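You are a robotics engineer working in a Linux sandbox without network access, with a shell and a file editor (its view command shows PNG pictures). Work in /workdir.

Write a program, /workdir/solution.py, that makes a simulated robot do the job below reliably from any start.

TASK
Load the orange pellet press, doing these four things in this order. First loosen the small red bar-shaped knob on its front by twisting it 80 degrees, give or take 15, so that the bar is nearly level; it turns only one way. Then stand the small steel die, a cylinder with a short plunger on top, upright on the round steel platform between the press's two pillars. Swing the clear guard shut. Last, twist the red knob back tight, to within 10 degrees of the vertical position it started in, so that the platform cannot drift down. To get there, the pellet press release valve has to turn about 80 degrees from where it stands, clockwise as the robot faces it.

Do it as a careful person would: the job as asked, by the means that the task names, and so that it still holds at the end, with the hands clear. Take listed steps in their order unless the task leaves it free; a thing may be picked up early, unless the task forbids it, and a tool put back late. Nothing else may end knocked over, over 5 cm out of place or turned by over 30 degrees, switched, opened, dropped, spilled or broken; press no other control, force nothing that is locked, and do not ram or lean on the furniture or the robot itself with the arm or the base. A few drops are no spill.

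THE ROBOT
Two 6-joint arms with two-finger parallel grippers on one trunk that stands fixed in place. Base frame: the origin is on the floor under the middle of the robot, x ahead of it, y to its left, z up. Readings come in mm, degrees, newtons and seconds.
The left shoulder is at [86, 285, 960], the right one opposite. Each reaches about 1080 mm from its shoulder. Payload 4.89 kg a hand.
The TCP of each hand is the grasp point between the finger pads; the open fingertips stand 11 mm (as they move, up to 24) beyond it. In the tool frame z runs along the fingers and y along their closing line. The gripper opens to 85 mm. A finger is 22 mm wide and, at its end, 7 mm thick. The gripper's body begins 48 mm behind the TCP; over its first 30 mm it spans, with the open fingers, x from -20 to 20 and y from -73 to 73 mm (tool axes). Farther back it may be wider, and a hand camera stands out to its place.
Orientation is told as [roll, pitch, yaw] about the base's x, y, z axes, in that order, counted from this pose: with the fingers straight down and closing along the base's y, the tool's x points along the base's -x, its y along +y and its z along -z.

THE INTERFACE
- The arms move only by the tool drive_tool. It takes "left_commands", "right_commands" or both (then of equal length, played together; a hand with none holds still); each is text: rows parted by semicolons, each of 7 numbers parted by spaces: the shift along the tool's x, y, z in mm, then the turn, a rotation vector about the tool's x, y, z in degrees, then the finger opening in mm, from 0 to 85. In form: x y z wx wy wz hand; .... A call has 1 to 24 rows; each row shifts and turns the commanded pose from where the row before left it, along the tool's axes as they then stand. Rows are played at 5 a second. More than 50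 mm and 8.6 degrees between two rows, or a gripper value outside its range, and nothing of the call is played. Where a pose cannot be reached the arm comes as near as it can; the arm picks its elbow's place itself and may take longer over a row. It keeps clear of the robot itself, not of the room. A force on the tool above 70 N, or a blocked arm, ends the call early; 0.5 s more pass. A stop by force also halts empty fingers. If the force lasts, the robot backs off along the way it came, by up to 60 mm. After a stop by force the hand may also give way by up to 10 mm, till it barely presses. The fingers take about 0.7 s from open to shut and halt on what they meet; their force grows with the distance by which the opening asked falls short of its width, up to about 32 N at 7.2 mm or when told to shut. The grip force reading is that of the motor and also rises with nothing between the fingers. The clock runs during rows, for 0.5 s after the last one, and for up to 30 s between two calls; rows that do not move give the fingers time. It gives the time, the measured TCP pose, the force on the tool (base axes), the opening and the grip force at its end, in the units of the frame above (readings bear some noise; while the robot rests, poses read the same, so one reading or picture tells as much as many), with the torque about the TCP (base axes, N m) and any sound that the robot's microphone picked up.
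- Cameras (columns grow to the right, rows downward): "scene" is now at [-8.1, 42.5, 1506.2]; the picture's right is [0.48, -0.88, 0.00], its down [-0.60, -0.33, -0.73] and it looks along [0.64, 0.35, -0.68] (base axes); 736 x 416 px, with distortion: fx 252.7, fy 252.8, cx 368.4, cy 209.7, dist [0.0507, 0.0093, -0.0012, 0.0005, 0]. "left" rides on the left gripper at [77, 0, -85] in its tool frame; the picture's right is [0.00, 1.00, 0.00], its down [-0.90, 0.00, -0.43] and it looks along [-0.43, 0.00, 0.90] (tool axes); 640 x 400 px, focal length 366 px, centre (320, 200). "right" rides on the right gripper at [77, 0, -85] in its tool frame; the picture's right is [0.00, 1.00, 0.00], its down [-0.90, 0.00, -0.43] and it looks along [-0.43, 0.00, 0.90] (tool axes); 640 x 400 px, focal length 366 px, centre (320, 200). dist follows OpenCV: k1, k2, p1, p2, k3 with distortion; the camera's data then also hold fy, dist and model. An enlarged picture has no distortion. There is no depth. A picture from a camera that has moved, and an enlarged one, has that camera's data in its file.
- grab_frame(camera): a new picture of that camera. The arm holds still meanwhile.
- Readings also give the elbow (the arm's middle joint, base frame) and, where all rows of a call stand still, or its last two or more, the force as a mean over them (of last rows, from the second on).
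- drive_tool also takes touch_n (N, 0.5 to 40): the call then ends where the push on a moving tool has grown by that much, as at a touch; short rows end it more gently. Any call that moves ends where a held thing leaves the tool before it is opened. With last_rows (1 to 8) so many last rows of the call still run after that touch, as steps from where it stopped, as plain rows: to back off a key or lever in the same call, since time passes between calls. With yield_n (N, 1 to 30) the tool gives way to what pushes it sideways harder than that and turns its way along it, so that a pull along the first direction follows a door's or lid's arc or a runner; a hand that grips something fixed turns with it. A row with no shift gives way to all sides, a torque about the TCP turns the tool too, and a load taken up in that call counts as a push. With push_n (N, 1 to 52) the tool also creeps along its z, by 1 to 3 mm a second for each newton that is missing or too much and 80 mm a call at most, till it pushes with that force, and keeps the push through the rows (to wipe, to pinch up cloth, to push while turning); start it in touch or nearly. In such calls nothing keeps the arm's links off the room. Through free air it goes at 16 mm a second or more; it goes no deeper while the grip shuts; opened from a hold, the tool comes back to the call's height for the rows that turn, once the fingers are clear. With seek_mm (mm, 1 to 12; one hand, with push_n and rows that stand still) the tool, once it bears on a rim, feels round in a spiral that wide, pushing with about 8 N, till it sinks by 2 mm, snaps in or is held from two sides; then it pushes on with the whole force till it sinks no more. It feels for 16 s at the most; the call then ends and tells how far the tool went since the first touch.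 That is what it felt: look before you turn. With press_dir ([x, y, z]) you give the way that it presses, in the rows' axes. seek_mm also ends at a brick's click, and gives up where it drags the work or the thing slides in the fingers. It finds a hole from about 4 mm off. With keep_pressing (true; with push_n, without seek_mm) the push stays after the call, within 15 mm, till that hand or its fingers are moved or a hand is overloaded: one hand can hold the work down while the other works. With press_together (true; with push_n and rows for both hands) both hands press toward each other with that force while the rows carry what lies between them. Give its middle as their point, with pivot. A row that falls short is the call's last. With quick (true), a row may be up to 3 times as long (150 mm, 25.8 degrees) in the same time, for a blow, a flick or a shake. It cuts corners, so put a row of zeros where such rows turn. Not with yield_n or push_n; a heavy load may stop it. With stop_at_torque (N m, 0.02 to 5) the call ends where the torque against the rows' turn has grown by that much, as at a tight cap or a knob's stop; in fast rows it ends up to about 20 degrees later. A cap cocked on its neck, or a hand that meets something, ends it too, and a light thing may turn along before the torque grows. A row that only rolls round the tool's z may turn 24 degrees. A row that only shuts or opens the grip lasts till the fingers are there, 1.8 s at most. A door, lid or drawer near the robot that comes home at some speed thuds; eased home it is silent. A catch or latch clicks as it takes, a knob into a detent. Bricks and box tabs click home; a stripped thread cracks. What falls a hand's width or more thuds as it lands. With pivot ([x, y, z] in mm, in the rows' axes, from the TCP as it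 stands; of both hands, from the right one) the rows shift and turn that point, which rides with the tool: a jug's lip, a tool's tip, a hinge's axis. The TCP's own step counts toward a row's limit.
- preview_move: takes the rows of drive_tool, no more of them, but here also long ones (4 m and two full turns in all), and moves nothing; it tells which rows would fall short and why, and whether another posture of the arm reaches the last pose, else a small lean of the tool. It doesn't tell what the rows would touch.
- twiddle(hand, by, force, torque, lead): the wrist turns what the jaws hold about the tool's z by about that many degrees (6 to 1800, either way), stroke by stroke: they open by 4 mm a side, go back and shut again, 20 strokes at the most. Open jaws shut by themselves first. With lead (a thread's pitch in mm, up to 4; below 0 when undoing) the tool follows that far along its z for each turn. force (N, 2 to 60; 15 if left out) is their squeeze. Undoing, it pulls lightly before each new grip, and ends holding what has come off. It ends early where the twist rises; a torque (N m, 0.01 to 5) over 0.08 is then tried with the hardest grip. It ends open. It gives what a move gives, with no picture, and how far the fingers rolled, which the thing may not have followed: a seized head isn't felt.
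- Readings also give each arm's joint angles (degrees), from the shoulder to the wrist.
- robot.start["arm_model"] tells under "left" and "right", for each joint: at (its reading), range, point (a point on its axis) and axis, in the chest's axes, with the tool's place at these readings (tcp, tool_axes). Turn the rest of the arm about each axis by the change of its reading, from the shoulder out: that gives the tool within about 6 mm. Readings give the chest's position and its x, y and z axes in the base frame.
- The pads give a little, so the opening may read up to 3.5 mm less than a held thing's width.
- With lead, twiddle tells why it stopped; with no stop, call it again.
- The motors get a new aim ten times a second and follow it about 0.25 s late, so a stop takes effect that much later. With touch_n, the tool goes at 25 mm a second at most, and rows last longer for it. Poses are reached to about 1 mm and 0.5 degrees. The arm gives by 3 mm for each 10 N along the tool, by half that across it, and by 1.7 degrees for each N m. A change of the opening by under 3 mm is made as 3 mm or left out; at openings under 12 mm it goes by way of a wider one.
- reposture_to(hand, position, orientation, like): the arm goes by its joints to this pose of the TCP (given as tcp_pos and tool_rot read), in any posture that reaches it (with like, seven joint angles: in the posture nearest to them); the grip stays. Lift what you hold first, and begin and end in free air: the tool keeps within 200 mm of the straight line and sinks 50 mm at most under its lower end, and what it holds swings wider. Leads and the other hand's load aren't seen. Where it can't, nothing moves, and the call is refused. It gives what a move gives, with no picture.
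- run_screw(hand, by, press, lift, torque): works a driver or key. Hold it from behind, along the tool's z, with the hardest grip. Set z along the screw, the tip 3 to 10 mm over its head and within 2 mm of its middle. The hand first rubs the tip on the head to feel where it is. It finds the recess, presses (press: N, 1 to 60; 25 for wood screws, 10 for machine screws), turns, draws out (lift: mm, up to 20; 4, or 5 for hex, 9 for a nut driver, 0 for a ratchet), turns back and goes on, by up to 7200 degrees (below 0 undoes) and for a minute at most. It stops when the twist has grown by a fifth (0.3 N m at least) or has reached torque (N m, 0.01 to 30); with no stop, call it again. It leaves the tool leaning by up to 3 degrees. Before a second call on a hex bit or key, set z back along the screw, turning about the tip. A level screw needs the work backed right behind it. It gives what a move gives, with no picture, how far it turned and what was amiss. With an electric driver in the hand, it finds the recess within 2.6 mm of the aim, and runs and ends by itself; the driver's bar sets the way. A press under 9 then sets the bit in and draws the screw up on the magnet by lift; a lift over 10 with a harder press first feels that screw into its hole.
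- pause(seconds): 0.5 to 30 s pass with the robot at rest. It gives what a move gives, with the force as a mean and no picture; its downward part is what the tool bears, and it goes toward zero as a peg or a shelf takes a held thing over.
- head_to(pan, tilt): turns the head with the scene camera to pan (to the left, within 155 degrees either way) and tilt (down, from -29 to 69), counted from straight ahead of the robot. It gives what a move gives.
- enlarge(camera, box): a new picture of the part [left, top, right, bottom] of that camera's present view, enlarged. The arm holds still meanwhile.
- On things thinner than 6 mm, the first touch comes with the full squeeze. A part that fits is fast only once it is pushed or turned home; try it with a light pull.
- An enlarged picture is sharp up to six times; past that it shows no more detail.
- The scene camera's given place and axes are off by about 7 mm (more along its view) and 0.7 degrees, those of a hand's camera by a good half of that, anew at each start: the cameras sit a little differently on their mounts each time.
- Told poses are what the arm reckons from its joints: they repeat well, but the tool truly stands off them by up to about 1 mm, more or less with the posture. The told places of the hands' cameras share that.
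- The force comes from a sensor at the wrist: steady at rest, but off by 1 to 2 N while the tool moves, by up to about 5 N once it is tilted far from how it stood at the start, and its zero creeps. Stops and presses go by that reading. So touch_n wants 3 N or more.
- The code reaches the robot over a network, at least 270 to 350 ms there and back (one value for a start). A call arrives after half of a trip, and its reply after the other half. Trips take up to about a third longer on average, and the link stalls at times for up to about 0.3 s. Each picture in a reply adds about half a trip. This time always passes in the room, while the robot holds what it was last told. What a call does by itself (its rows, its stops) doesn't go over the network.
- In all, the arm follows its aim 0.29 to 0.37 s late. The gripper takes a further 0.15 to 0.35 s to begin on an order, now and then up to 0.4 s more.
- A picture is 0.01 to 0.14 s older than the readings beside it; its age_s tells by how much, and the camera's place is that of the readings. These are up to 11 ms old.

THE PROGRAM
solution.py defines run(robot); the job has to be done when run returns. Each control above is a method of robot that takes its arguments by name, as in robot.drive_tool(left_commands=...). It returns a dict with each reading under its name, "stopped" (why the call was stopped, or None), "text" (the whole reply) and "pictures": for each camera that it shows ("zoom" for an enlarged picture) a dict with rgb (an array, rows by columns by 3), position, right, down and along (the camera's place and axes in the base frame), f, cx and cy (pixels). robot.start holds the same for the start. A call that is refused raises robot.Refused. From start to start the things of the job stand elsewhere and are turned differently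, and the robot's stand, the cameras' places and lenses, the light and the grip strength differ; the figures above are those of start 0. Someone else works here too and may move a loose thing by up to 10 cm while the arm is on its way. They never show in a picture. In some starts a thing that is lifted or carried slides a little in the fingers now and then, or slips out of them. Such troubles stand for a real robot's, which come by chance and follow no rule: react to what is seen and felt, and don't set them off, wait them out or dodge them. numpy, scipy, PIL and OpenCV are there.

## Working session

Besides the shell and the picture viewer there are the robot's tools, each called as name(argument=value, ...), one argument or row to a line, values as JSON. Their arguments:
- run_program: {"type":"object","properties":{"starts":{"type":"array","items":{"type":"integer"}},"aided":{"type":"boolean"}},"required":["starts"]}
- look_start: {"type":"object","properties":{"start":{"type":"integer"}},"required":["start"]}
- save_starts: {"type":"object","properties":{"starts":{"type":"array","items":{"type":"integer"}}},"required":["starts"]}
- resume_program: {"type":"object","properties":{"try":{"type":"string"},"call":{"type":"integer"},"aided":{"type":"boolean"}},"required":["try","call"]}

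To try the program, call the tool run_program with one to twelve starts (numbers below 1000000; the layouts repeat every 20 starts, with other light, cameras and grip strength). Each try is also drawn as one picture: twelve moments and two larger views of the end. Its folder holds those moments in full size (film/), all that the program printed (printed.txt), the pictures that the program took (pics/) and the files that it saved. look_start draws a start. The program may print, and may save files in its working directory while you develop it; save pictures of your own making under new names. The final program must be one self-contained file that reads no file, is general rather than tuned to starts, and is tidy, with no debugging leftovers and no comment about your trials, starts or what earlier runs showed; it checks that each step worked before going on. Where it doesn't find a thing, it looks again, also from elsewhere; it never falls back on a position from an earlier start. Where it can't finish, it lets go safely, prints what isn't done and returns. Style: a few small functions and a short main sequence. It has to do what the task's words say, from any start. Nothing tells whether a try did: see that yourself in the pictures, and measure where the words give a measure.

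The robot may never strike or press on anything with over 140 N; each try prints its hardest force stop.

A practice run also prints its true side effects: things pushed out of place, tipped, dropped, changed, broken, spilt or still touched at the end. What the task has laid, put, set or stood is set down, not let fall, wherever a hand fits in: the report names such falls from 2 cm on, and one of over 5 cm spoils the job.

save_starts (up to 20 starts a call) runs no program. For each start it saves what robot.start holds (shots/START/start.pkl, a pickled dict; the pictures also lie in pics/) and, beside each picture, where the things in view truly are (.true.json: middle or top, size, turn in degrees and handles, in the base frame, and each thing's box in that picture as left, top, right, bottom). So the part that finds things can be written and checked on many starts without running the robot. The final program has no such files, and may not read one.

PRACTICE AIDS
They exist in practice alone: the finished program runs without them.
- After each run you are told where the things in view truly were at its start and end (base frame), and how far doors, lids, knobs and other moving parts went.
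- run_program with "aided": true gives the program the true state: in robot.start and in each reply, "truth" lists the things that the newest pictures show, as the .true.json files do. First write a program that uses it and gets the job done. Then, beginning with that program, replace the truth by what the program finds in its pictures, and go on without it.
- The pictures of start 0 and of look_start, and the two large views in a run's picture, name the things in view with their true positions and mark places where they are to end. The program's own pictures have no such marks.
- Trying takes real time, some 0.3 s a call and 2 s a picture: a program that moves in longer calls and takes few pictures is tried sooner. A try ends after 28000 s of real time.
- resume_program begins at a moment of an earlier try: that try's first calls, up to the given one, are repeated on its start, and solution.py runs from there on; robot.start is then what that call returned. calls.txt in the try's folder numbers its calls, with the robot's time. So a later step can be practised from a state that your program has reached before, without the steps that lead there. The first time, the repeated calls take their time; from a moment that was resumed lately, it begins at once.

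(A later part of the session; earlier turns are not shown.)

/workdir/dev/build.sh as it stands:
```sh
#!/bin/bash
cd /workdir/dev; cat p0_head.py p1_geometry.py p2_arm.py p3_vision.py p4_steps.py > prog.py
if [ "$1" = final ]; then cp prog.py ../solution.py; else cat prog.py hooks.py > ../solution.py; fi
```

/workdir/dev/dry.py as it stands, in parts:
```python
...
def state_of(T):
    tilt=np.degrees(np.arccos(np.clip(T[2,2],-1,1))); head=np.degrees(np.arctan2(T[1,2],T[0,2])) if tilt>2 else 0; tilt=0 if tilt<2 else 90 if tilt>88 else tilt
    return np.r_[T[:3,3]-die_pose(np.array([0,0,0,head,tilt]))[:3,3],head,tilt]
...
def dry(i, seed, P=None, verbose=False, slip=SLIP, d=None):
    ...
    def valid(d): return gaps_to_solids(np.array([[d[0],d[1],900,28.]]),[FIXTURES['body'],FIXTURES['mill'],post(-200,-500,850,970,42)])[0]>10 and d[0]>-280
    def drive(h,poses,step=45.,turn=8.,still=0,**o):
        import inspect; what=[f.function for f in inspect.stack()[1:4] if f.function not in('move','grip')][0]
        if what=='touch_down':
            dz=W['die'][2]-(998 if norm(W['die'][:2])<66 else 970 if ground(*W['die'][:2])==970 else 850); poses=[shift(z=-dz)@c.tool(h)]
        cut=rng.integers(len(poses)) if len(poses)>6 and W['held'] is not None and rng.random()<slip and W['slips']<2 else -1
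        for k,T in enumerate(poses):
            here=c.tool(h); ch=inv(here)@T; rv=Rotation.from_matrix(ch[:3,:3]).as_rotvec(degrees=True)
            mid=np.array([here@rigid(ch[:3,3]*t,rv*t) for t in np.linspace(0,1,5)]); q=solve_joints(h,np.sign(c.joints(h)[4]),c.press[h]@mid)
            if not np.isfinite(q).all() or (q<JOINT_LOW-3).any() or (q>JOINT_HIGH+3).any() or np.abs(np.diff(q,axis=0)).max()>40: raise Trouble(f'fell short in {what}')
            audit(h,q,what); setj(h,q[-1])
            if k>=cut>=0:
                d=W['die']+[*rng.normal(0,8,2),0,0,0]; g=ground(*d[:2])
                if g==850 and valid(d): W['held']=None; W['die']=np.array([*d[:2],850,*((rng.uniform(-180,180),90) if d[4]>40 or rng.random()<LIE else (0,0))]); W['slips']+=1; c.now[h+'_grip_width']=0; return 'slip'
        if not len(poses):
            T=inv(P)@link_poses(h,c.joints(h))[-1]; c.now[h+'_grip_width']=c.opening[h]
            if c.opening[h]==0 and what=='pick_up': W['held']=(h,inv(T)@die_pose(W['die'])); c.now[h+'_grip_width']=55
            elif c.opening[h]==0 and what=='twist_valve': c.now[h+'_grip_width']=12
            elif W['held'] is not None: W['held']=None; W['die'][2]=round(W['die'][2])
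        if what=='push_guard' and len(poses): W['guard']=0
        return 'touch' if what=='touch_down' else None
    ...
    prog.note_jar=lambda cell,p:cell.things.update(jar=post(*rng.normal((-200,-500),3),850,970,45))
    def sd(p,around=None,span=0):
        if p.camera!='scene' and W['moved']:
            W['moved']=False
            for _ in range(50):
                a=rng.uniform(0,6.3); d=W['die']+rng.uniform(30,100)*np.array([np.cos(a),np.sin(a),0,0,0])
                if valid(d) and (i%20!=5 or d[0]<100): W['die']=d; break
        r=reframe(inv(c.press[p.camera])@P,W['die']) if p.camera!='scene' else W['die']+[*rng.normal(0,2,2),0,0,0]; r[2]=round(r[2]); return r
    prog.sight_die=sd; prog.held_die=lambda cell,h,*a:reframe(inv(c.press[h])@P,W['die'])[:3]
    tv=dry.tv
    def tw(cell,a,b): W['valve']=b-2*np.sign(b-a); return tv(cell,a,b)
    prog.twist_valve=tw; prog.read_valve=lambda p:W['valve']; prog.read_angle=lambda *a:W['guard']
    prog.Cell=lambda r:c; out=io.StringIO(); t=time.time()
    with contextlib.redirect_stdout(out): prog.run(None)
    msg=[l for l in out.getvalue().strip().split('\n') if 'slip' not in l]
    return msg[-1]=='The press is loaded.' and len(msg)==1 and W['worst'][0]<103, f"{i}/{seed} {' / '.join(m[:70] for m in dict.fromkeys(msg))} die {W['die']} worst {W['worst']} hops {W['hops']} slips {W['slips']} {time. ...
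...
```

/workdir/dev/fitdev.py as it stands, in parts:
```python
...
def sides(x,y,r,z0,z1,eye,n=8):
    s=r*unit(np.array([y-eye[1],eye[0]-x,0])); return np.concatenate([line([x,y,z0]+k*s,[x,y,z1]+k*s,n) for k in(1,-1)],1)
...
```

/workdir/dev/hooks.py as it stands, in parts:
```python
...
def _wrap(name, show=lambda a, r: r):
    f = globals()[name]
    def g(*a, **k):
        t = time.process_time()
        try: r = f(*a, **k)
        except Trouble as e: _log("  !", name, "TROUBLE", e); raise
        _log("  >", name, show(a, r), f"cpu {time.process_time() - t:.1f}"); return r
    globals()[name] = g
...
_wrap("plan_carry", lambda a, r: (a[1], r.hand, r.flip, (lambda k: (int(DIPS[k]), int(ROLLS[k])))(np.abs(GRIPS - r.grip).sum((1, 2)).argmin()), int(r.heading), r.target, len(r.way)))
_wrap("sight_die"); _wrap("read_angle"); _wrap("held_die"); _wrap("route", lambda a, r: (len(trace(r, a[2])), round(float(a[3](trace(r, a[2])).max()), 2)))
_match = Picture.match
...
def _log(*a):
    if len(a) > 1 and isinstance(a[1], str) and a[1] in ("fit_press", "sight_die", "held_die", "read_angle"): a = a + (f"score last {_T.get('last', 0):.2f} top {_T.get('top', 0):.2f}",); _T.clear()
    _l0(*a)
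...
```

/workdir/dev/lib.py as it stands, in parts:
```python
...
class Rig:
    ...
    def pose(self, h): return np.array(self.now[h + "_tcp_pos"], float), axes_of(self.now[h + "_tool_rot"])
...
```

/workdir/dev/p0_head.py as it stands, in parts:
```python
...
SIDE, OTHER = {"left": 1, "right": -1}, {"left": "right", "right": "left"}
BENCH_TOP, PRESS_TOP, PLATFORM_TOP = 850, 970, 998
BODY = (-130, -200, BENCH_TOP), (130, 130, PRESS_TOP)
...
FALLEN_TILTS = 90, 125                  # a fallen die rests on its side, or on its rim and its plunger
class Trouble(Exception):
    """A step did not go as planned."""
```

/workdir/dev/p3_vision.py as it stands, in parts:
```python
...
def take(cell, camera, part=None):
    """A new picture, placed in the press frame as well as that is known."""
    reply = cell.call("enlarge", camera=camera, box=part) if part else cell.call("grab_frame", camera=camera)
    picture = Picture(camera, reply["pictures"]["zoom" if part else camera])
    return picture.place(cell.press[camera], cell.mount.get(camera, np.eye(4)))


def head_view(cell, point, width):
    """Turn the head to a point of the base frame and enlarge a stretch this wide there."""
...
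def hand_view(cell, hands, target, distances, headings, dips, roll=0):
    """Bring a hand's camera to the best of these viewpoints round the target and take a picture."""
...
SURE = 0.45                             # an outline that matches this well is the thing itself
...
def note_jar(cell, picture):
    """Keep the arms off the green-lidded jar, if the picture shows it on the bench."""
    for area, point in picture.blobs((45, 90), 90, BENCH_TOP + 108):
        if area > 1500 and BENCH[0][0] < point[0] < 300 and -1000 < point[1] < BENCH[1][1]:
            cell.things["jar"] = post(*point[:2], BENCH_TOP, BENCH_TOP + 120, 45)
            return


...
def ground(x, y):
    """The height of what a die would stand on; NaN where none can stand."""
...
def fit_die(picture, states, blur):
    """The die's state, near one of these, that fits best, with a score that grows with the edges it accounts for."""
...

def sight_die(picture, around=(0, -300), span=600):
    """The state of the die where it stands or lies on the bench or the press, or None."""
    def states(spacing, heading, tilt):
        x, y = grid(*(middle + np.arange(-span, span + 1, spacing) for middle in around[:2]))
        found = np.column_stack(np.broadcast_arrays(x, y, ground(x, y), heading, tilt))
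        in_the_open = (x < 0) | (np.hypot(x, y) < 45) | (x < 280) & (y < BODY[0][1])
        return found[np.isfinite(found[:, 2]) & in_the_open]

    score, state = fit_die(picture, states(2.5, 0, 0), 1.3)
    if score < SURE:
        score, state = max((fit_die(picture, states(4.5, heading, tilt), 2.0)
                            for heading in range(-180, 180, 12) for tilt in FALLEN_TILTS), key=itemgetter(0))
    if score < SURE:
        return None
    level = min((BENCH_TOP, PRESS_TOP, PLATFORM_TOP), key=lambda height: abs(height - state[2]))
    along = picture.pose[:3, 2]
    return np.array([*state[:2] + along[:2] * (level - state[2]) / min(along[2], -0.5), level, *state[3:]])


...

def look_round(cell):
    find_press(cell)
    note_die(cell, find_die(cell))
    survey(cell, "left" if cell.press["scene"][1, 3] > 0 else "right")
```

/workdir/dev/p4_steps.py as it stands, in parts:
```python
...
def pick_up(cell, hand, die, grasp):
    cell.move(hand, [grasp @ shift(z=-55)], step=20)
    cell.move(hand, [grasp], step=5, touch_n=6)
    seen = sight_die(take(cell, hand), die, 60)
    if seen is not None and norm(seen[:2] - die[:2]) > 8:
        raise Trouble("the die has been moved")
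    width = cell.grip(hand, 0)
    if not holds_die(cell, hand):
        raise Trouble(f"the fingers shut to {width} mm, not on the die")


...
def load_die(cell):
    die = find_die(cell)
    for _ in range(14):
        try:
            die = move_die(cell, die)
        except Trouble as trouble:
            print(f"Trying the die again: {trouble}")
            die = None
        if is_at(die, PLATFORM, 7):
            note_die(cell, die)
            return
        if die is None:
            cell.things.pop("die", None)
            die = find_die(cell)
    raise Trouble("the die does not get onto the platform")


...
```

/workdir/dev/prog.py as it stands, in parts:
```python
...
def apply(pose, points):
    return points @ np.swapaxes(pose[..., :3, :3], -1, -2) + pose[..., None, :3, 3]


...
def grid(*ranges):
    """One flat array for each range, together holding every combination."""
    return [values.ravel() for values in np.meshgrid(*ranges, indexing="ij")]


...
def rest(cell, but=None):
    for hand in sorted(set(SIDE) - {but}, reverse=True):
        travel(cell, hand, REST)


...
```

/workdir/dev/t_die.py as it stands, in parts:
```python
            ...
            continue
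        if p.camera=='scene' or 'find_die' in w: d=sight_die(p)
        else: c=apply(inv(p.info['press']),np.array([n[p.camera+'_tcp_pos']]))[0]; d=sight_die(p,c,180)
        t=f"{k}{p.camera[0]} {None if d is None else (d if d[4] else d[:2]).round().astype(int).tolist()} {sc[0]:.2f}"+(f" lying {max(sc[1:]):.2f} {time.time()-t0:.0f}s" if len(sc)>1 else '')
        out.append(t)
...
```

```bash
cd /workdir/dev; cp p3_vision.py /tmp/p3_old.py; python - <<'E'
s=open('p3_vision.py').read()
a=s.index("def sight_die(");b=s.index("def look_round(")
new='''def search_die(picture, around=(0, -300), span=600):
    """The score and state of what looks most like the die, standing or fallen, on the bench or the press."""
    def states(middle, reach, spacing, headings, tilt):
        x, y, heading = grid(*(at + np.arange(-reach, reach + 1, spacing) for at in middle[:2]), headings)
        found = np.column_stack([x, y, ground(x, y), heading, np.full(len(x), tilt)])
        in_the_open = (x < 0) | (np.hypot(x, y) < 45) | (x < 280) & (y < BODY[0][1])
        return found[np.isfinite(found[:, 2]) & in_the_open]

    fits = [fit_die(picture, states(around, span, 2.5, [0], 0), 1.3)]
    if fits[0][0] < SURE:
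        rough = sorted((fit_die(picture, states(around, span, 4.5, [heading], tilt), 2.0)
                        for heading in range(-180, 180, 12) for tilt in FALLEN_TILTS), key=itemgetter(0))[-5:]
        fits += rough + [fit_die(picture, states(state, 7, 1, state[3] + np.arange(-8, 9, 2), state[4]), 0.8)
                         for score, state in rough if score > 0]
    score, state = max(fits, key=itemgetter(0))
    if score <= 0:
        return 0, None
    level = min((BENCH_TOP, PRESS_TOP, PLATFORM_TOP), key=lambda height: abs(height - state[2]))
    along = picture.pose[:3, 2]
    return score, np.array([*state[:2] + along[:2] * (level - state[2]) / min(along[2], -0.5), level, *state[3:]])


def sight_die(cell, hand, around, span):
    """The state of the die if the hand's camera now sees it near that place, else None."""
    score, die = search_die(take(cell, hand), around, span)
    return die if score > SURE else None


def views_of_bench(cell):
    """Pictures from the head, then from the hands' cameras on several sides."""
    for target in ((-50, -340, 880), (-100, -40, 930), (-100, -650, 880)):
        picture = head_view(cell, apply(cell.press["scene"], np.array([target]))[0], 800)
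        note_jar(cell, picture)
        yield picture
    for target in ((-100, -400, 880), (100, -370, 880), (-200, -100, 880), (-60, 0, 1020), (-150, 180, 880)):
        with suppress(Trouble):
            dips = (15, 25, 35) if target[2] > PRESS_TOP else (45, 55, 65)
            yield hand_view(cell, tuple(SIDE), target, (350, 420, 500), np.arange(-60, 61, 15), dips)


def find_die(cell):
    """Look until the die is seen beyond doubt, or else take the best match of all views."""
    rest(cell)
    best = SURE, None
    for picture in views_of_bench(cell):
        best = max(best, search_die(picture), key=itemgetter(0))
        if best[0] > SURE + 0.1:
            break
    if best[1] is None:
        raise Trouble("the die was not found")
    return best[1]


'''
open('p3_vision.py','w').write(s[:a]+new+s[b:])
s=open('p4_steps.py').read()
s=s.replace("sight_die(take(cell, hand), ","sight_die(cell, hand, ")
open('p4_steps.py','w').write(s)
s=open('hooks.py').read()
s=s.replace('_wrap("sight_die");','_wrap("search_die", lambda a, r: (r[1], round(float(r[0]), 2)));').replace('"fit_press", "sight_die", "held_die"','"fit_press", "held_die"')
open('hooks.py','w').write(s)
s=open('t_die.py').read()
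s=s.replace("d=sight_die(p)","S,d=search_die(p)").replace("d=sight_die(p,c,180)","S,d=search_die(p,c,160)").replace('{max(sc[1:]):.2f}','{max(sc[1:61]):.2f}>{S:.2f}')
open('t_die.py','w').write(s)
s=open('dry.py').read()
s=s.replace("prog.sight_die=sd;","prog.search_die=lambda *a:(.8,sd(*a));")
s=s.replace("90 if tilt>88 else tilt","90 if abs(tilt-90)<2 else 125 if abs(tilt-125)<2 else tilt")
s=s.replace("""if g==850 and valid(d): W['held']=None; W['die']=np.array([*d[:2],850,*((rng.uniform(-180,180),90) if""","""if g==850 and valid(d) or g==970 and -120<d[0]<-78 and -190<d[1]<100: W['held']=None; W['die']=np.array([*d[:2],g,*((rng.uniform(-180,180),rng.choice([90,125])) if""")
open('dry.py','w').write(s)
E
./build.sh; export OMP_NUM_THREADS=1; (timeout 550 python t_die.py ../runs/022* > /tmp/a.txt &  timeout 550 python t_die.py ../runs/018_start210 ../runs/021* > /tmp/b.txt; wait); cat /tmp/a.txt /tmp/b.txt
```

```text
022_start210 2s [-213, -103, 850, 26, 90] 0.32 lying 0.56>0.57 11s; 6s [-213, -104, 850, 26, 90] 0.31 lying 0.58>0.58 11s; 7l [-214, -100, 850, 27, 90] 0.29 lying 0.43>0.59 4s; 8l [-195, -100, 850, -52, 125] 0.21 lying 0.29>0.29 4s; 9H [0, 0, 0] 0.00; 10l [-87, -153] 0.51; 11l [-86, -157] 0.78; 12l [-87, -157] 0.72; 13l [-102, -10, 970, -175, 125] 0.35 lying 0.51>0.58 4s; 14s [-94, -532, 850, -5, 125] 0.31 lying 0.50>0.50 12s; 18r [-53, -209, 970, 155, 90] 0.26 lying 0.47>0.47 3s; 19l [-103, -7, 970, -176, 125] 0.23 lying 0.69>0.69 3s; 20s [-94, -532, 850, -6, 125] 0.32 lying 0.51>0.51 12s; 21s [-103, -9, 970, -174, 125] 0.30 lying 0.65>0.65 10s; 22s [-94, -532, 850, -5, 125] 0.32 lying 0.50>0.50 12s; 23s [-103, -9, 970, -173, 125] 0.33 lying 0.64>0.64 10s; 24s [-94, -527, 850, -6, 125] 0.24 lying 0.50>0.51 10s; 25r [-51, -528, 850, -114, 90] 0.25 lying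 0.40>0.41 11s; 26r [-65, -510, 850, -1, 125] 0.13 lying 0.32>0.32 7s; 27l [-114, -229, 850, 70, 90] 0.25 lying 0.42>0.42 6s; 28l [-103, -9, 970, -174, 125] 0.28 lying 0.58>0.59 10s; 29s [-103, -9, 970, -174, 125] 0.31 lying 0.51>0.51 11s
018_start210 2s [62, -434] 0.74; 7s [62, -434] 0.73; 11r [64, -432] 0.83; 12r [64, -431] 0.60; 13r [28, -347] 0.78; 14r [28, -347] 0.84; 15r [28, -347] 0.60; 16r [-210, -101, 850, 28, 90] 0.25 lying 0.58>0.60 4s; 17s [-213, -104, 850, 27, 90] 0.33 lying 0.56>0.56 12s; 18s [-212, -102, 850, 27, 90] 0.18 lying 0.51>0.51 10s; 19s [-93, -528, 850, -6, 125] 0.22 lying 0.48>0.50 9s; 20r [-50, -529, 850, -114, 90] 0.25 lying 0.41>0.42 12s; 21r [166, -201, 850, 123, 90] 0.16 lying 0.40>0.41 7s; 22l [-211, -102, 850, 27, 90] 0.31 lying 0.54>0.54 7s; 23l [-209, -102, 850, 26, 90] 0.26 lying 0.53>0.53 10s; 24l [-211, -101, 850, 27, 90] 0.26 lying 0.61>0.62 6s
021_start210 2s [-212, -103, 850, 27, 90] 0.31 lying 0.56>0.56 12s; 6s [-212, -102, 850, 28, 90] 0.31 lying 0.56>0.56 12s; 7l [-214, -100, 850, 27, 90] 0.32 lying 0.46>0.63 4s; 8l [-195, -101, 850, -50, 125] 0.18 lying 0.31>0.31 4s; 9l [-214, -100, 850, 27, 90] 0.26 lying 0.58>0.58 4s; 10l [-214, -100, 850, 27, 90] 0.30 lying 0.58>0.58 4s; 11l [-213, -101, 850, 27, 90] 0.20 lying 0.31>0.31 3s; 12l [-214, -100, 850, 27, 90] 0.30 lying 0.60>0.60 3s; 13l [-213, -100, 850, 27, 90] 0.29 lying 0.60>0.60 4s; 14l [-213, -100, 850, 25, 90] 0.16 lying 0.33>0.33 4s; 15l [-214, -100, 850, 27, 90] 0.25 lying 0.43>0.61 4s; 16l [-214, -100, 850, 27, 90] 0.28 lying 0.43>0.62 4s; 17l [-213, -100, 850, 25, 90] 0.23 lying 0.31>0.31 4s; 18l [-214, -100, 850, 27, 90] 0.32 lying 0.60>0.60 4s; 19s [-212, -102, 850, 27, 90] 0.31 lying 0.57>0.57 11s; 20l [-213, -100, 850, 27, 90] 0.29 lying 0.62>0.62 4s; 21l [-213, -100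, 850, 25, 90] 0.16 lying 0.35>0.35 4s; 22l [-214, -100, 850, 27, 90] 0.27 lying 0.64>0.64 4s; 23l [-214, -101, 850, 27, 90] 0.28 lying 0.62>0.62 4s; 24l [-213, -101, 850, 26, 90] 0.19 lying 0.32>0.32 3s; 25l [-213, -100, 850, 27, 90] 0.28 lying 0.59>0.59 4s; 26l [-214, -100, 850, 27, 90] 0.29 lying 0.63>0.63 4s; 27l [-194, -101, 850, -50, 125] 0.21 lying 0.30>0.32 3s; 28l [-214, -100, 850, 27, 90] 0.27 lying 0.61>0.61 4s; 29l [-214, -100, 850, 27, 90] 0.30 lying 0.60>0.60 4s
```

```bash
cd /workdir/dev; export OMP_NUM_THREADS=1; (LIE=1 SLIP=0.8 timeout 560 python dry.py 0:1 6 10 3 12 14 16 18 0 > /tmp/a.txt 2>&1 &  LIE=1 SLIP=0.8 timeout 560 python dry.py 0:1 7 2 4 8 9 11 13 15 > /tmp/b.txt 2>&1; wait); cut -c1-330 /tmp/a.txt /tmp/b.txt; grep -n "drive_tool\|grab" ../runs/022_start210/calls.txt | sed -n '/^14[0-9]:/,/^16[0-9]:/p' | head -14
```

```text
OK  6/6 The press is loaded. die [  0.3   0.7 998.    0.    0. ] worst (1.4, 'touch_down', '') hops 90 slips 2 27s
OK  10/10 The press is loaded. die [ -1.4   0.4 998.    0.    0. ] worst (2.0, 'touch_down', '') hops 72 slips 2 34s
OK  3/3 The press is loaded. die [ -1.   4. 998.   0.   0.] worst (1.5, 'move_die', '') hops 86 slips 2 36s
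OK  12/12 The press is loaded. die [ -0.1   1.2 998.    0.    0. ] worst (1.6, 'move_die', '') hops 77 slips 2 84s
OK  14/14 The press is loaded. die [  1.2  -1.1 998.    0.    0. ] worst (1.4, 'touch_down', '') hops 83 slips 2 36s
OK  16/16 The press is loaded. die [ -1.7  -0.8 998.    0.    0. ] worst (1.3, 'twist_valve', '') hops 87 slips 2 30s
OK  18/18 The press is loaded. die [  1.9   3.4 998.    0.    0. ] worst (2.0, 'withdraw', '') hops 80 slips 2 27s
BAD 0/0 Trying the die again: no grip takes the die any nearer to the platform / Stopped: the die does not get onto the platform. Not done: stand the d die [ -89.8 -183.1  970.   -68.3   90. ] worst (2.3, 'move_die', '') hops 51 slips 2 96s
done 8
OK  7/7 The press is loaded. die [ -0.6  -0.7 998.    0.    0. ] worst (1.4, 'touch_down', '') hops 76 slips 2 37s
OK  2/2 The press is loaded. die [  0.3  -0.7 998.    0.    0. ] worst (1.6, 'move_die', '') hops 83 slips 2 91s
OK  4/4 The press is loaded. die [ -1.9   0.3 998.    0.    0. ] worst (1.6, 'move_die', '') hops 78 slips 2 34s
OK  8/8 The press is loaded. die [  1.1   1.7 998.    0.    0. ] worst (1.4, 'touch_down', '') hops 86 slips 2 48s
BAD 9/9 Trying the die again: no grip takes the die any nearer to the platform / Stopped: the die does not get onto the platform. Not done: stand the d die [ -88.9 -106.1  970.   -79.3   90. ] worst (1.3, 'twist_valve', '') hops 36 slips 1 56s
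OK  11/11 The press is loaded. die [  0.9  -2.2 998.    0.    0. ] worst (1.4, 'twist_valve', '') hops 90 slips 1 37s
BAD 13/13 Trying the die again: no grip takes the die any nearer to the platform / Stopped: the die does not get onto the platform. Not done: stand the d die [-112.6 -170.2  970.    18.1  125. ] worst (3.3, 'move_die', '') hops 57 slips 2 182s
OK  15/15 The press is loaded. die [ -1.7   1.2 998.    0.    0. ] worst (1.4, 'move_die', '') hops 96 slips 2 34s
done 8
141:141 287.8 s grab_frame
142:142 289.6 s drive_tool
143:143 293.0 s drive_tool
144:144 293.3 s grab_frame
145:145 296.3 s drive_tool
146:146 301.7 s drive_tool
147:147 304.1 s drive_tool
148:148 306.1 s drive_tool
149:149 306.4 s grab_frame
158:158 338.7 s grab_frame
162:162 343.7 s grab_frame
```

resume_program(
  try="runs/022_start210",
  call=149,
)

```text
start 210: the program ran to its end; ended at 508 s after 106 calls; force stops 0; side effects: none; picture: runs/023_start210/film.png
truly, at the start (base frame, mm): pellet press release valve middle [749.0, 140.0, 910.0], turned to 0.0 degrees (shut 0.0, open 90.0); filled pellet die middle [963.0, -233.0, 872.0], turned -123.0 degrees; pellet press ram top [900.0, 200.0, 998.0], turned -90.0 degrees; pellet press guard middle [720.0, 353.0, 1040.0], turned to 110.0 degrees (shut 0.0, open 110.0)
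truly, at the end (base frame, mm): pellet press release valve middle [749.0, 140.0, 910.0], turned to 1.0 degrees (shut 0.0, open 90.0); filled pellet die middle [897.0, 200.0, 1020.0], turned 134.0 degrees; pellet press ram top [900.0, 200.0, 998.0], turned -90.0 degrees; pellet press guard middle [828.0, 198.0, 1040.0], turned to 0.0 degrees (shut 0.0, open 110.0)
truly, parts that move: pellet press release valve turns from 0 (shut) to 90 (open) degrees: 0 at the start, 0 to 78.8 on the way, 1 at the end; pellet press guard turns from 0 (shut) to 110 (open) degrees: 110 at the start, 0 to 110 on the way, 0 at the end; pellet press pump lever turns from 0 (shut) to 32 (open) degrees: -0 at the start, -0 to -0 on the way, -0 at the end; pellet press gauge needle turns from 0 (shut) to 245 (open) degrees: -0 at the start, -0 to -0 on the way, -0 at the end; pellet press ram slides from 0 (shut) to 16 (open) mm: -0 at the start, -0 to -0 on the way, -0 at the end; powder bench first top drawer slides from 0 (shut) to 370 (open) mm: 0 at the start, 0 to 0 on the way, 0 at the end; powder bench first upper drawer slides from 0 (shut) to 370 (open) mm: 0 at the start, 0 to 0 on the way, 0 at the end; die plunger slides from 0 (shut) to 4 (open) mm: 0 at the start, 0 to 2.1 on the way, 2.1 at the end
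Looking for the die again: the left hand was stopped: stopped in row 5 (left hand): the held thing left the tool; the commanded pose is now the measured one
Looking for the die again: the left hand was stopped: stopped in row 6 (left hand): the held thing left the tool; the commanded pose is now the measured one
The press is loaded.
```

```bash
cd /workdir/dev; grep -v " rep \|route" ../runs/023_start210/log.txt | cut -c1-190 | sed -n 1,75p
```

```text
304.6 pic#0 scene 
307.4 pic#1 scene 
  > fit_press (True, 'scene', [905.14, 204.05, 0.2], array([0.2, 3. , 6.3])) cpu 1.9 score last 0.57 top 0.59
315.8 pic#2 scene 
  > search_die (array([-121.9,  -17. ,  970. ,    0. ,    0. ]), 0.45) cpu 0.6
318.5 pic#3 scene 
  > search_die (array([-120.9,  -15.6,  970. ,    0. ,    0. ]), 0.68) cpu 0.5
  > choose (0.07, 'left', -1, [0.84, -0.0, -0.54], array([  18.4,    8.2,   66.4,  -49.3, -105.6,   10.2])) cpu 0.0
323.8 pic#4 left 
  > choose (0.14, 'left', -1, [0.99, -0.0, -0.15], array([  26.3,  -10.2,  113.8,    4.2, -116.1,    4.2])) cpu 0.0
328.8 pic#5 left 
  > choose (0.16, 'left', -1, [0.84, -0.35, -0.41], array([ -2.1,  -5.7, 101.2, -21. , -67.6, -74.8])) cpu 0.0
334.4 pic#6 left 
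  > fit_press (True, 'left', [902.17, 199.63, -0.01], array([ 1.2, -4.6,  3.5])) cpu 0.3 score last 0.68 top 0.78
341.7 pic#7 scene 
  > search_die (array([-120.8,  -16.2,  970. ,   -0. ,    0. ]), 0.5) cpu 0.7
344.5 pic#8 scene 
  > search_die (array([-120.8,  -15.6,  970. ,    0. ,    0. ]), 0.68) cpu 0.5
  > plan_carry (array([-120.8,  -15.6,  970. ,    0. ,    0. ]), 'left', -1, (16, 0), 6, array([  0,   0, 998,   0,   0]), 6) cpu 7.5
354.5 l x3  [-415.5  159.6 1338.8] F [-0.4 -3.   1.9] T [0.04, 0.21, 0.52] w 80.4 0.0  
359.1 pic#9 left 
  > search_die (array([-119.4,  -16.3,  970. ,    0. ,    0. ]), 0.73) cpu 0.2
361.2 l x2  [-176.   -22.1 1020.3] F [-0.3 -2.8  2.4] T [0.07, 0.28, 0.48] w 80.4 0.1  
364.4 l x11 {'touch_n': 6} [-123.6  -15.8 1005.3] F [-0.6 -2.9  2.3] T [0.07, 0.24, 0.5] w 80.4 0.1  
364.4 pic#10 left 
  > search_die (array([-120.4,  -16.8,  970. ,    0. ,    0. ]), 0.64) cpu 0.2
367.2 l x3  [-123.8  -16.  1005.4] F [-0.6 -3.5  2.4] T [0.08, 0.32, 0.57] w 54.8 27.0  
369.7 l x8  [ -92.2   -0.  1047. ] F [-0.5 -3.3 -6.9] T [0.13, 0.3, 0.55] w 54.0 25.8  
369.7 pic#11 left 
  > held_die [ -85.9   -0.9 1008. ] cpu 0.1 score last 0.63 top 0.69
372.2 l x5  [ -50.3    0.7 1046.6] F [-1.  -2.7  2.1] T [0.1, 0.2, 0.48] w 38.8 2.0 stopped in row 5 (left hand): the held thing left the tool; the commanded p 
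374.6 l x3  [ -50.3    0.8 1046.6] F [-0.8 -2.7  2.1] T [0.12, 0.22, 0.47] w 80.0 0.0  
376.6 l x5  [-131.9    0.7 1070.1] F [-0.2 -3.4  1.7] T [0.14, 0.19, 0.55] w 80.0 0.1  
376.6 pic#12 left 
  > search_die (array([-92.1,   9.1, 970. ,   0. ,   0. ]), 0.68) cpu 0.2
  > plan_carry (array([-92.1,   9.1, 970. ,   0. ,   0. ]), 'left', -1, (16, 0), 18, array([  0,   0, 998,   0,   0]), 7) cpu 6.1
387.4 pic#13 left 
  > search_die (array([-91.4,  10. , 970. ,   0. ,   0. ]), 0.75) cpu 0.3
389.5 l x2  [-146.3   -7.6 1020.2] F [-0.6 -2.6  2. ] T [-0.01, 0.2, 0.41] w 80.0 0.0  
392.9 l x12 {'touch_n': 6} [ -95.2    8.2 1004.6] F [-0.8 -2.6  1.9] T [-0.01, 0.2, 0.4] w 80.0 0.1  
392.9 pic#14 left 
  > search_die (array([-91.4,   9.7, 970. ,   0. ,   0. ]), 0.68) cpu 0.2
396.4 l x3  [ -95.6    8.6 1004.7] F [-0.4 -2.5  2.2] T [-0.02, 0.03, 0.38] w 54.0 26.6  
398.6 l x9  [ -95.1    6.8 1047.6] F [-0.4 -2.3  2.2] T [-0.04, 0.27, 0.46] w 24.0 26.6 stopped in row 6 (left hand): the held thing left the tool; the commanded p 
401.0 l x3  [ -95.1    6.9 1047.7] F [-0.3 -2.4  2.3] T [0.02, 0.27, 0.4] w 79.6 0.0  
402.9 l x5  [-174.1  -13.6 1071.5] F [ 0.4 -2.7  1.9] T [0.03, 0.25, 0.48] w 79.6 0.0  
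402.9 pic#15 left 
  > search_die (array([-88.6,   7.5, 970. ,  -0. ,   0. ]), 0.69) cpu 0.2
  > plan_carry (array([-88.6,   7.5, 970. ,  -0. ,   0. ]), 'left', -1, (16, 0), 18, array([  0,   0, 998,   0,   0]), 7) cpu 6.3
413.6 pic#16 left 
  > search_die (array([-88.1,   7.9, 970. ,  -0. ,   0. ]), 0.69) cpu 0.3
415.7 l x2  [-141.9  -10.2 1020.7] F [-0.2 -2.7  2.4] T [-0.01, 0.28, 0.42] w 79.6 0.0  
418.9 l x11 {'touch_n': 6} [ -91.3    6.7 1005.2] F [-0.5 -2.5  2.3] T [-0.02, 0.25, 0.4] w 79.6 0.0  
418.9 pic#17 left 
  > search_die (array([-88.3,   7.4, 970. ,   0. ,   0. ]), 0.65) cpu 0.2
422.5 l x3  [ -91.5    7.  1005.4] F [ 0.3 -2.6  2.4] T [0.0, 0.05, 0.32] w 54.8 26.3  
425.2 l x9  [ -91.9   -0.1 1047.9] F [-0.1 -3.1 -7.5] T [0.12, 0.23, 0.53] w 54.8 26.6  
425.2 pic#18 left 
  > held_die [ -85.8   -0.8 1010.1] cpu 0.1 score last 0.62 top 0.71
427.8 l x5  [ -49.3    0.8 1043.8] F [-0.9 -2.9 -7.2] T [0.08, 0.24, 0.5] w 54.8 26.4  
431.4 l x22 {'touch_n': 4} [ -49.8    0.3 1033.7] F [-0.1 -3.1 -5. ] T [0.15, 0.21, 0.52] w 54.8 26.4 stopped in row 14 (left hand): the force on the tool changed by as much as  
431.4 pic#19 left 
  > held_die [-43.1  -0.3 995.4] cpu 0.1 score last 0.63 top 0.63
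433.5 l x2  [ -49.4    0.4 1037. ] F [-0.1 -2.9 -7.6] T [0.11, 0.22, 0.49] w 54.8 26.8  
437.4 l x15 {'touch_n': 8} [  -6.8    0.7 1036.8] F [-0.5 -3.  -7.6] T [0.12, 0.17, 0.5] w 54.0 25.4  
439.4 l x10 {'touch_n': 4} [  -7.6    0.6 1034.5] F [-0.4 -2.7 -5.4] T [0.1, 0.21, 0.5] w 54.0 24.9 stopped in row 6 (left hand): the force on the tool changed by as much as w 
441.4 l x3  [  -7.3    0.6 1034.5] F [-0.2 -3.1  2.3] T [0.12, 0.27, 0.52] w 80.8 0.1  
443.4 l x5  [ -89.1    0.1 1058.3] F [ 0.2 -2.9  1.7] T [0.12, 0.2, 0.47] w 80.8 0.0  
443.4 pic#20 left 
  > search_die (array([ -2.6,  -0.1, 998. ,   0. ,   0. ]), 0.61) cpu 0.2
  > choose (0.1, 'left', -1, [0.93, 0.16, -0.32], array([  27.1,    0.4,   94.3,  -18.1, -124.9,   13.5])) cpu 0.0
448.5 pic#21 left 
  > read_angle 109.5 cpu 0.4 score last 0.30 top 0.77
  > choose (0.56, 'left', -1, [0.71, -0.5, -0.5], array([-33.1,  21.5,  72.6, -53.4, -36.3, -51.7])) cpu 0.1
451.9 l x3  [-361.3  -20.7 1184.3] F [-0.7 -3.   1.8] T [0.08, 0.17, 0.48] w 0.0 21.7  
```

```bash
cd /workdir/runs; for d in 012* 015* 016* 017* 018* 02*; do [ -f $d/log.txt ] && echo "$d slips $(grep -c 'held thing left' $d/log.txt) legs $(grep -c 'x3 .* w 5[3-6]\.' $d/log.txt) force $(grep 'x3 .* w 5[3-6]\.' $d/log.txt | sed 's/.* w //' | awk '{printf "%s/%s ",$1,$2}')"; done; grep -h -B2 "held thing left" */log.txt | grep -v "pic#\|> " | cut -c1-135
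```

```text
012_start0 slips 0 legs 0 force 
012_start1 slips 0 legs 0 force 
012_start2 slips 1 legs 1 force 54.4/40.8 
012_start5 slips 0 legs 3 force 55.9/25.2 55.9/25.9 54.8/25.7 
015_start0 slips 2 legs 3 force 54.7/31.4 55.9/31.7 55.5/31.7 
015_start1 slips 0 legs 0 force 
015_start101 slips 0 legs 0 force 
015_start16 slips 0 legs 3 force 55.8/37.2 55.8/36.7 55.4/36.8 
015_start2 slips 0 legs 3 force 55.6/40.2 54.4/36.7 54.4/40.5 
015_start9 slips 0 legs 3 force 54.9/44.7 54.9/44.8 55.6/44.6 
017_start204 slips 0 legs 3 force 55.9/20.6 55.9/21.0 55.2/20.6 
017_start205 slips 0 legs 0 force 
017_start206 slips 0 legs 3 force 56.0/23.9 56.0/23.7 54.4/23.9 
017_start207 slips 0 legs 3 force 55.9/40.0 55.9/39.8 54.5/39.4 
017_start208 slips 0 legs 3 force 54.9/25.6 54.9/25.2 55.5/25.2 
017_start221 slips 0 legs 0 force 
018_start210 slips 2 legs 2 force 54.0/26.3 56.0/26.1 
018_start211 slips 0 legs 3 force 55.7/36.9 55.7/36.3 54.5/36.3 
018_start212 slips 0 legs 3 force 55.7/39.0 55.7/40.0 54.7/39.4 
018_start213 slips 0 legs 3 force 56.2/33.9 56.2/33.5 55.1/33.2 
018_start225 slips 1 legs 4 force 55.1/27.8 55.1/27.6 54.0/27.6 54.8/27.3 
018_start241 slips 0 legs 3 force 55.6/35.5 55.6/35.3 54.4/35.3 
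020_start210 slips 0 legs 3 force 54.0/27.1 54.0/26.4 54.0/26.0 
021_start210 slips 0 legs 0 force 
022_start210 slips 1 legs 2 force 54.8/26.4 54.0/26.8 
023_start210 slips 2 legs 3 force 54.8/27.0 54.0/26.6 54.8/26.3 
108.2 r x3  [ -93.  -471.8  887.1] F [-1.6  2.4  1.6] T [0.13, -0.34, 0.31] w 54.4 40.8  
111.8 r x24  [ -94.4 -381.   924.2] F [-1.8  1.4  2. ] T [0.06, -0.19, 0.17] w 20.4 1.9 stopped in row 15 (right hand): the held thing 
--
92.2 r x3  [  60.5 -279.2  882.6] F [-0.2 -2.4  0.8] T [0.08, -0.2, -0.04] w 54.7 31.4  
95.2 r x24  [   5.6 -289.2  982. ] F [ 0.8  0.8 -0.4] T [-0.01, -0.07, -0.14] w 5.7 1.6 stopped in row 11 (right hand): the held thing 
--
122.0 r x3  [  36.2 -301.   886.3] F [ 0.8 -0.5  0.2] T [0.0, 0.09, -0.07] w 55.9 31.7  
125.9 r x24  [-147.3 -316.1 1014.6] F [ 0.3 -0.6 -0.2] T [0.07, 0.05, -0.01] w 0.0 13.5 stopped in row 14 (right hand): the held thing 
--
117.1 r x3  [  60.7 -428.4  894.5] F [1.2 2.4 0.6] T [-0.31, -0.03, 0.0] w 54.0 26.3  
122.1 r x24  [ -26.6 -311.3  968.6] F [0.3 0.9 0.2] T [-0.14, 0.08, -0.09] w 0.0 21.5 stopped in row 19 (right hand): the held thing le
--
142.2 r x3  [  23.7 -344.4  894.2] F [-2.4 -0.6  1.1] T [0.01, 0.03, 0.0] w 56.0 26.1  
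148.0 r x24  [-226.4 -201.  1028.8] F [-0.6  1.1 -9. ] T [-0.12, -0.02, -0.04] w 56.0 26.5  
149.8 r x13  [-195.1 -163.4 1038.2] F [0.1 0.9 0.7] T [-0.1, 0.1, -0.06] w 1.2 1.1 stopped in row 4 (right hand): the held thing left t
--
165.8 l x3  [ -92.     7.8 1005.4] F [2.5 3.4 2.6] T [-0.19, -0.05, -0.37] w 54.0 27.6  
167.7 l x9  [ -92.3    7.8 1044.4] F [0.4 4.2 0.6] T [-0.2, 0.23, -0.43] w 24.0 27.4 stopped in row 6 (left hand): the held thing left 
--
296.3 l x3  [ -90.6 -155.  1005.6] F [ 0.9 -1.3  1.5] T [0.35, -0.12, 0.63] w 54.0 26.8  
301.7 l x14  [ -90.4   -0.1 1050.5] F [-0.4 -2.9  2.3] T [0.12, 0.25, 0.49] w 0.0 17.2 stopped in row 14 (left hand): the held thing le
--
372.2 l x5  [ -50.3    0.7 1046.6] F [-1.  -2.7  2.1] T [0.1, 0.2, 0.48] w 38.8 2.0 stopped in row 5 (left hand): the held thing left t
--
396.4 l x3  [ -95.6    8.6 1004.7] F [-0.4 -2.5  2.2] T [-0.02, 0.03, 0.38] w 54.0 26.6  
398.6 l x9  [ -95.1    6.8 1047.6] F [-0.4 -2.3  2.2] T [-0.04, 0.27, 0.46] w 24.0 26.6 stopped in row 6 (left hand): the held thing le
```

```bash
cd /workdir/dev; sed -i 's/for _ in range(14):/for _ in range(20):/' p4_steps.py; ./build.sh
```

```text
(no output)
```

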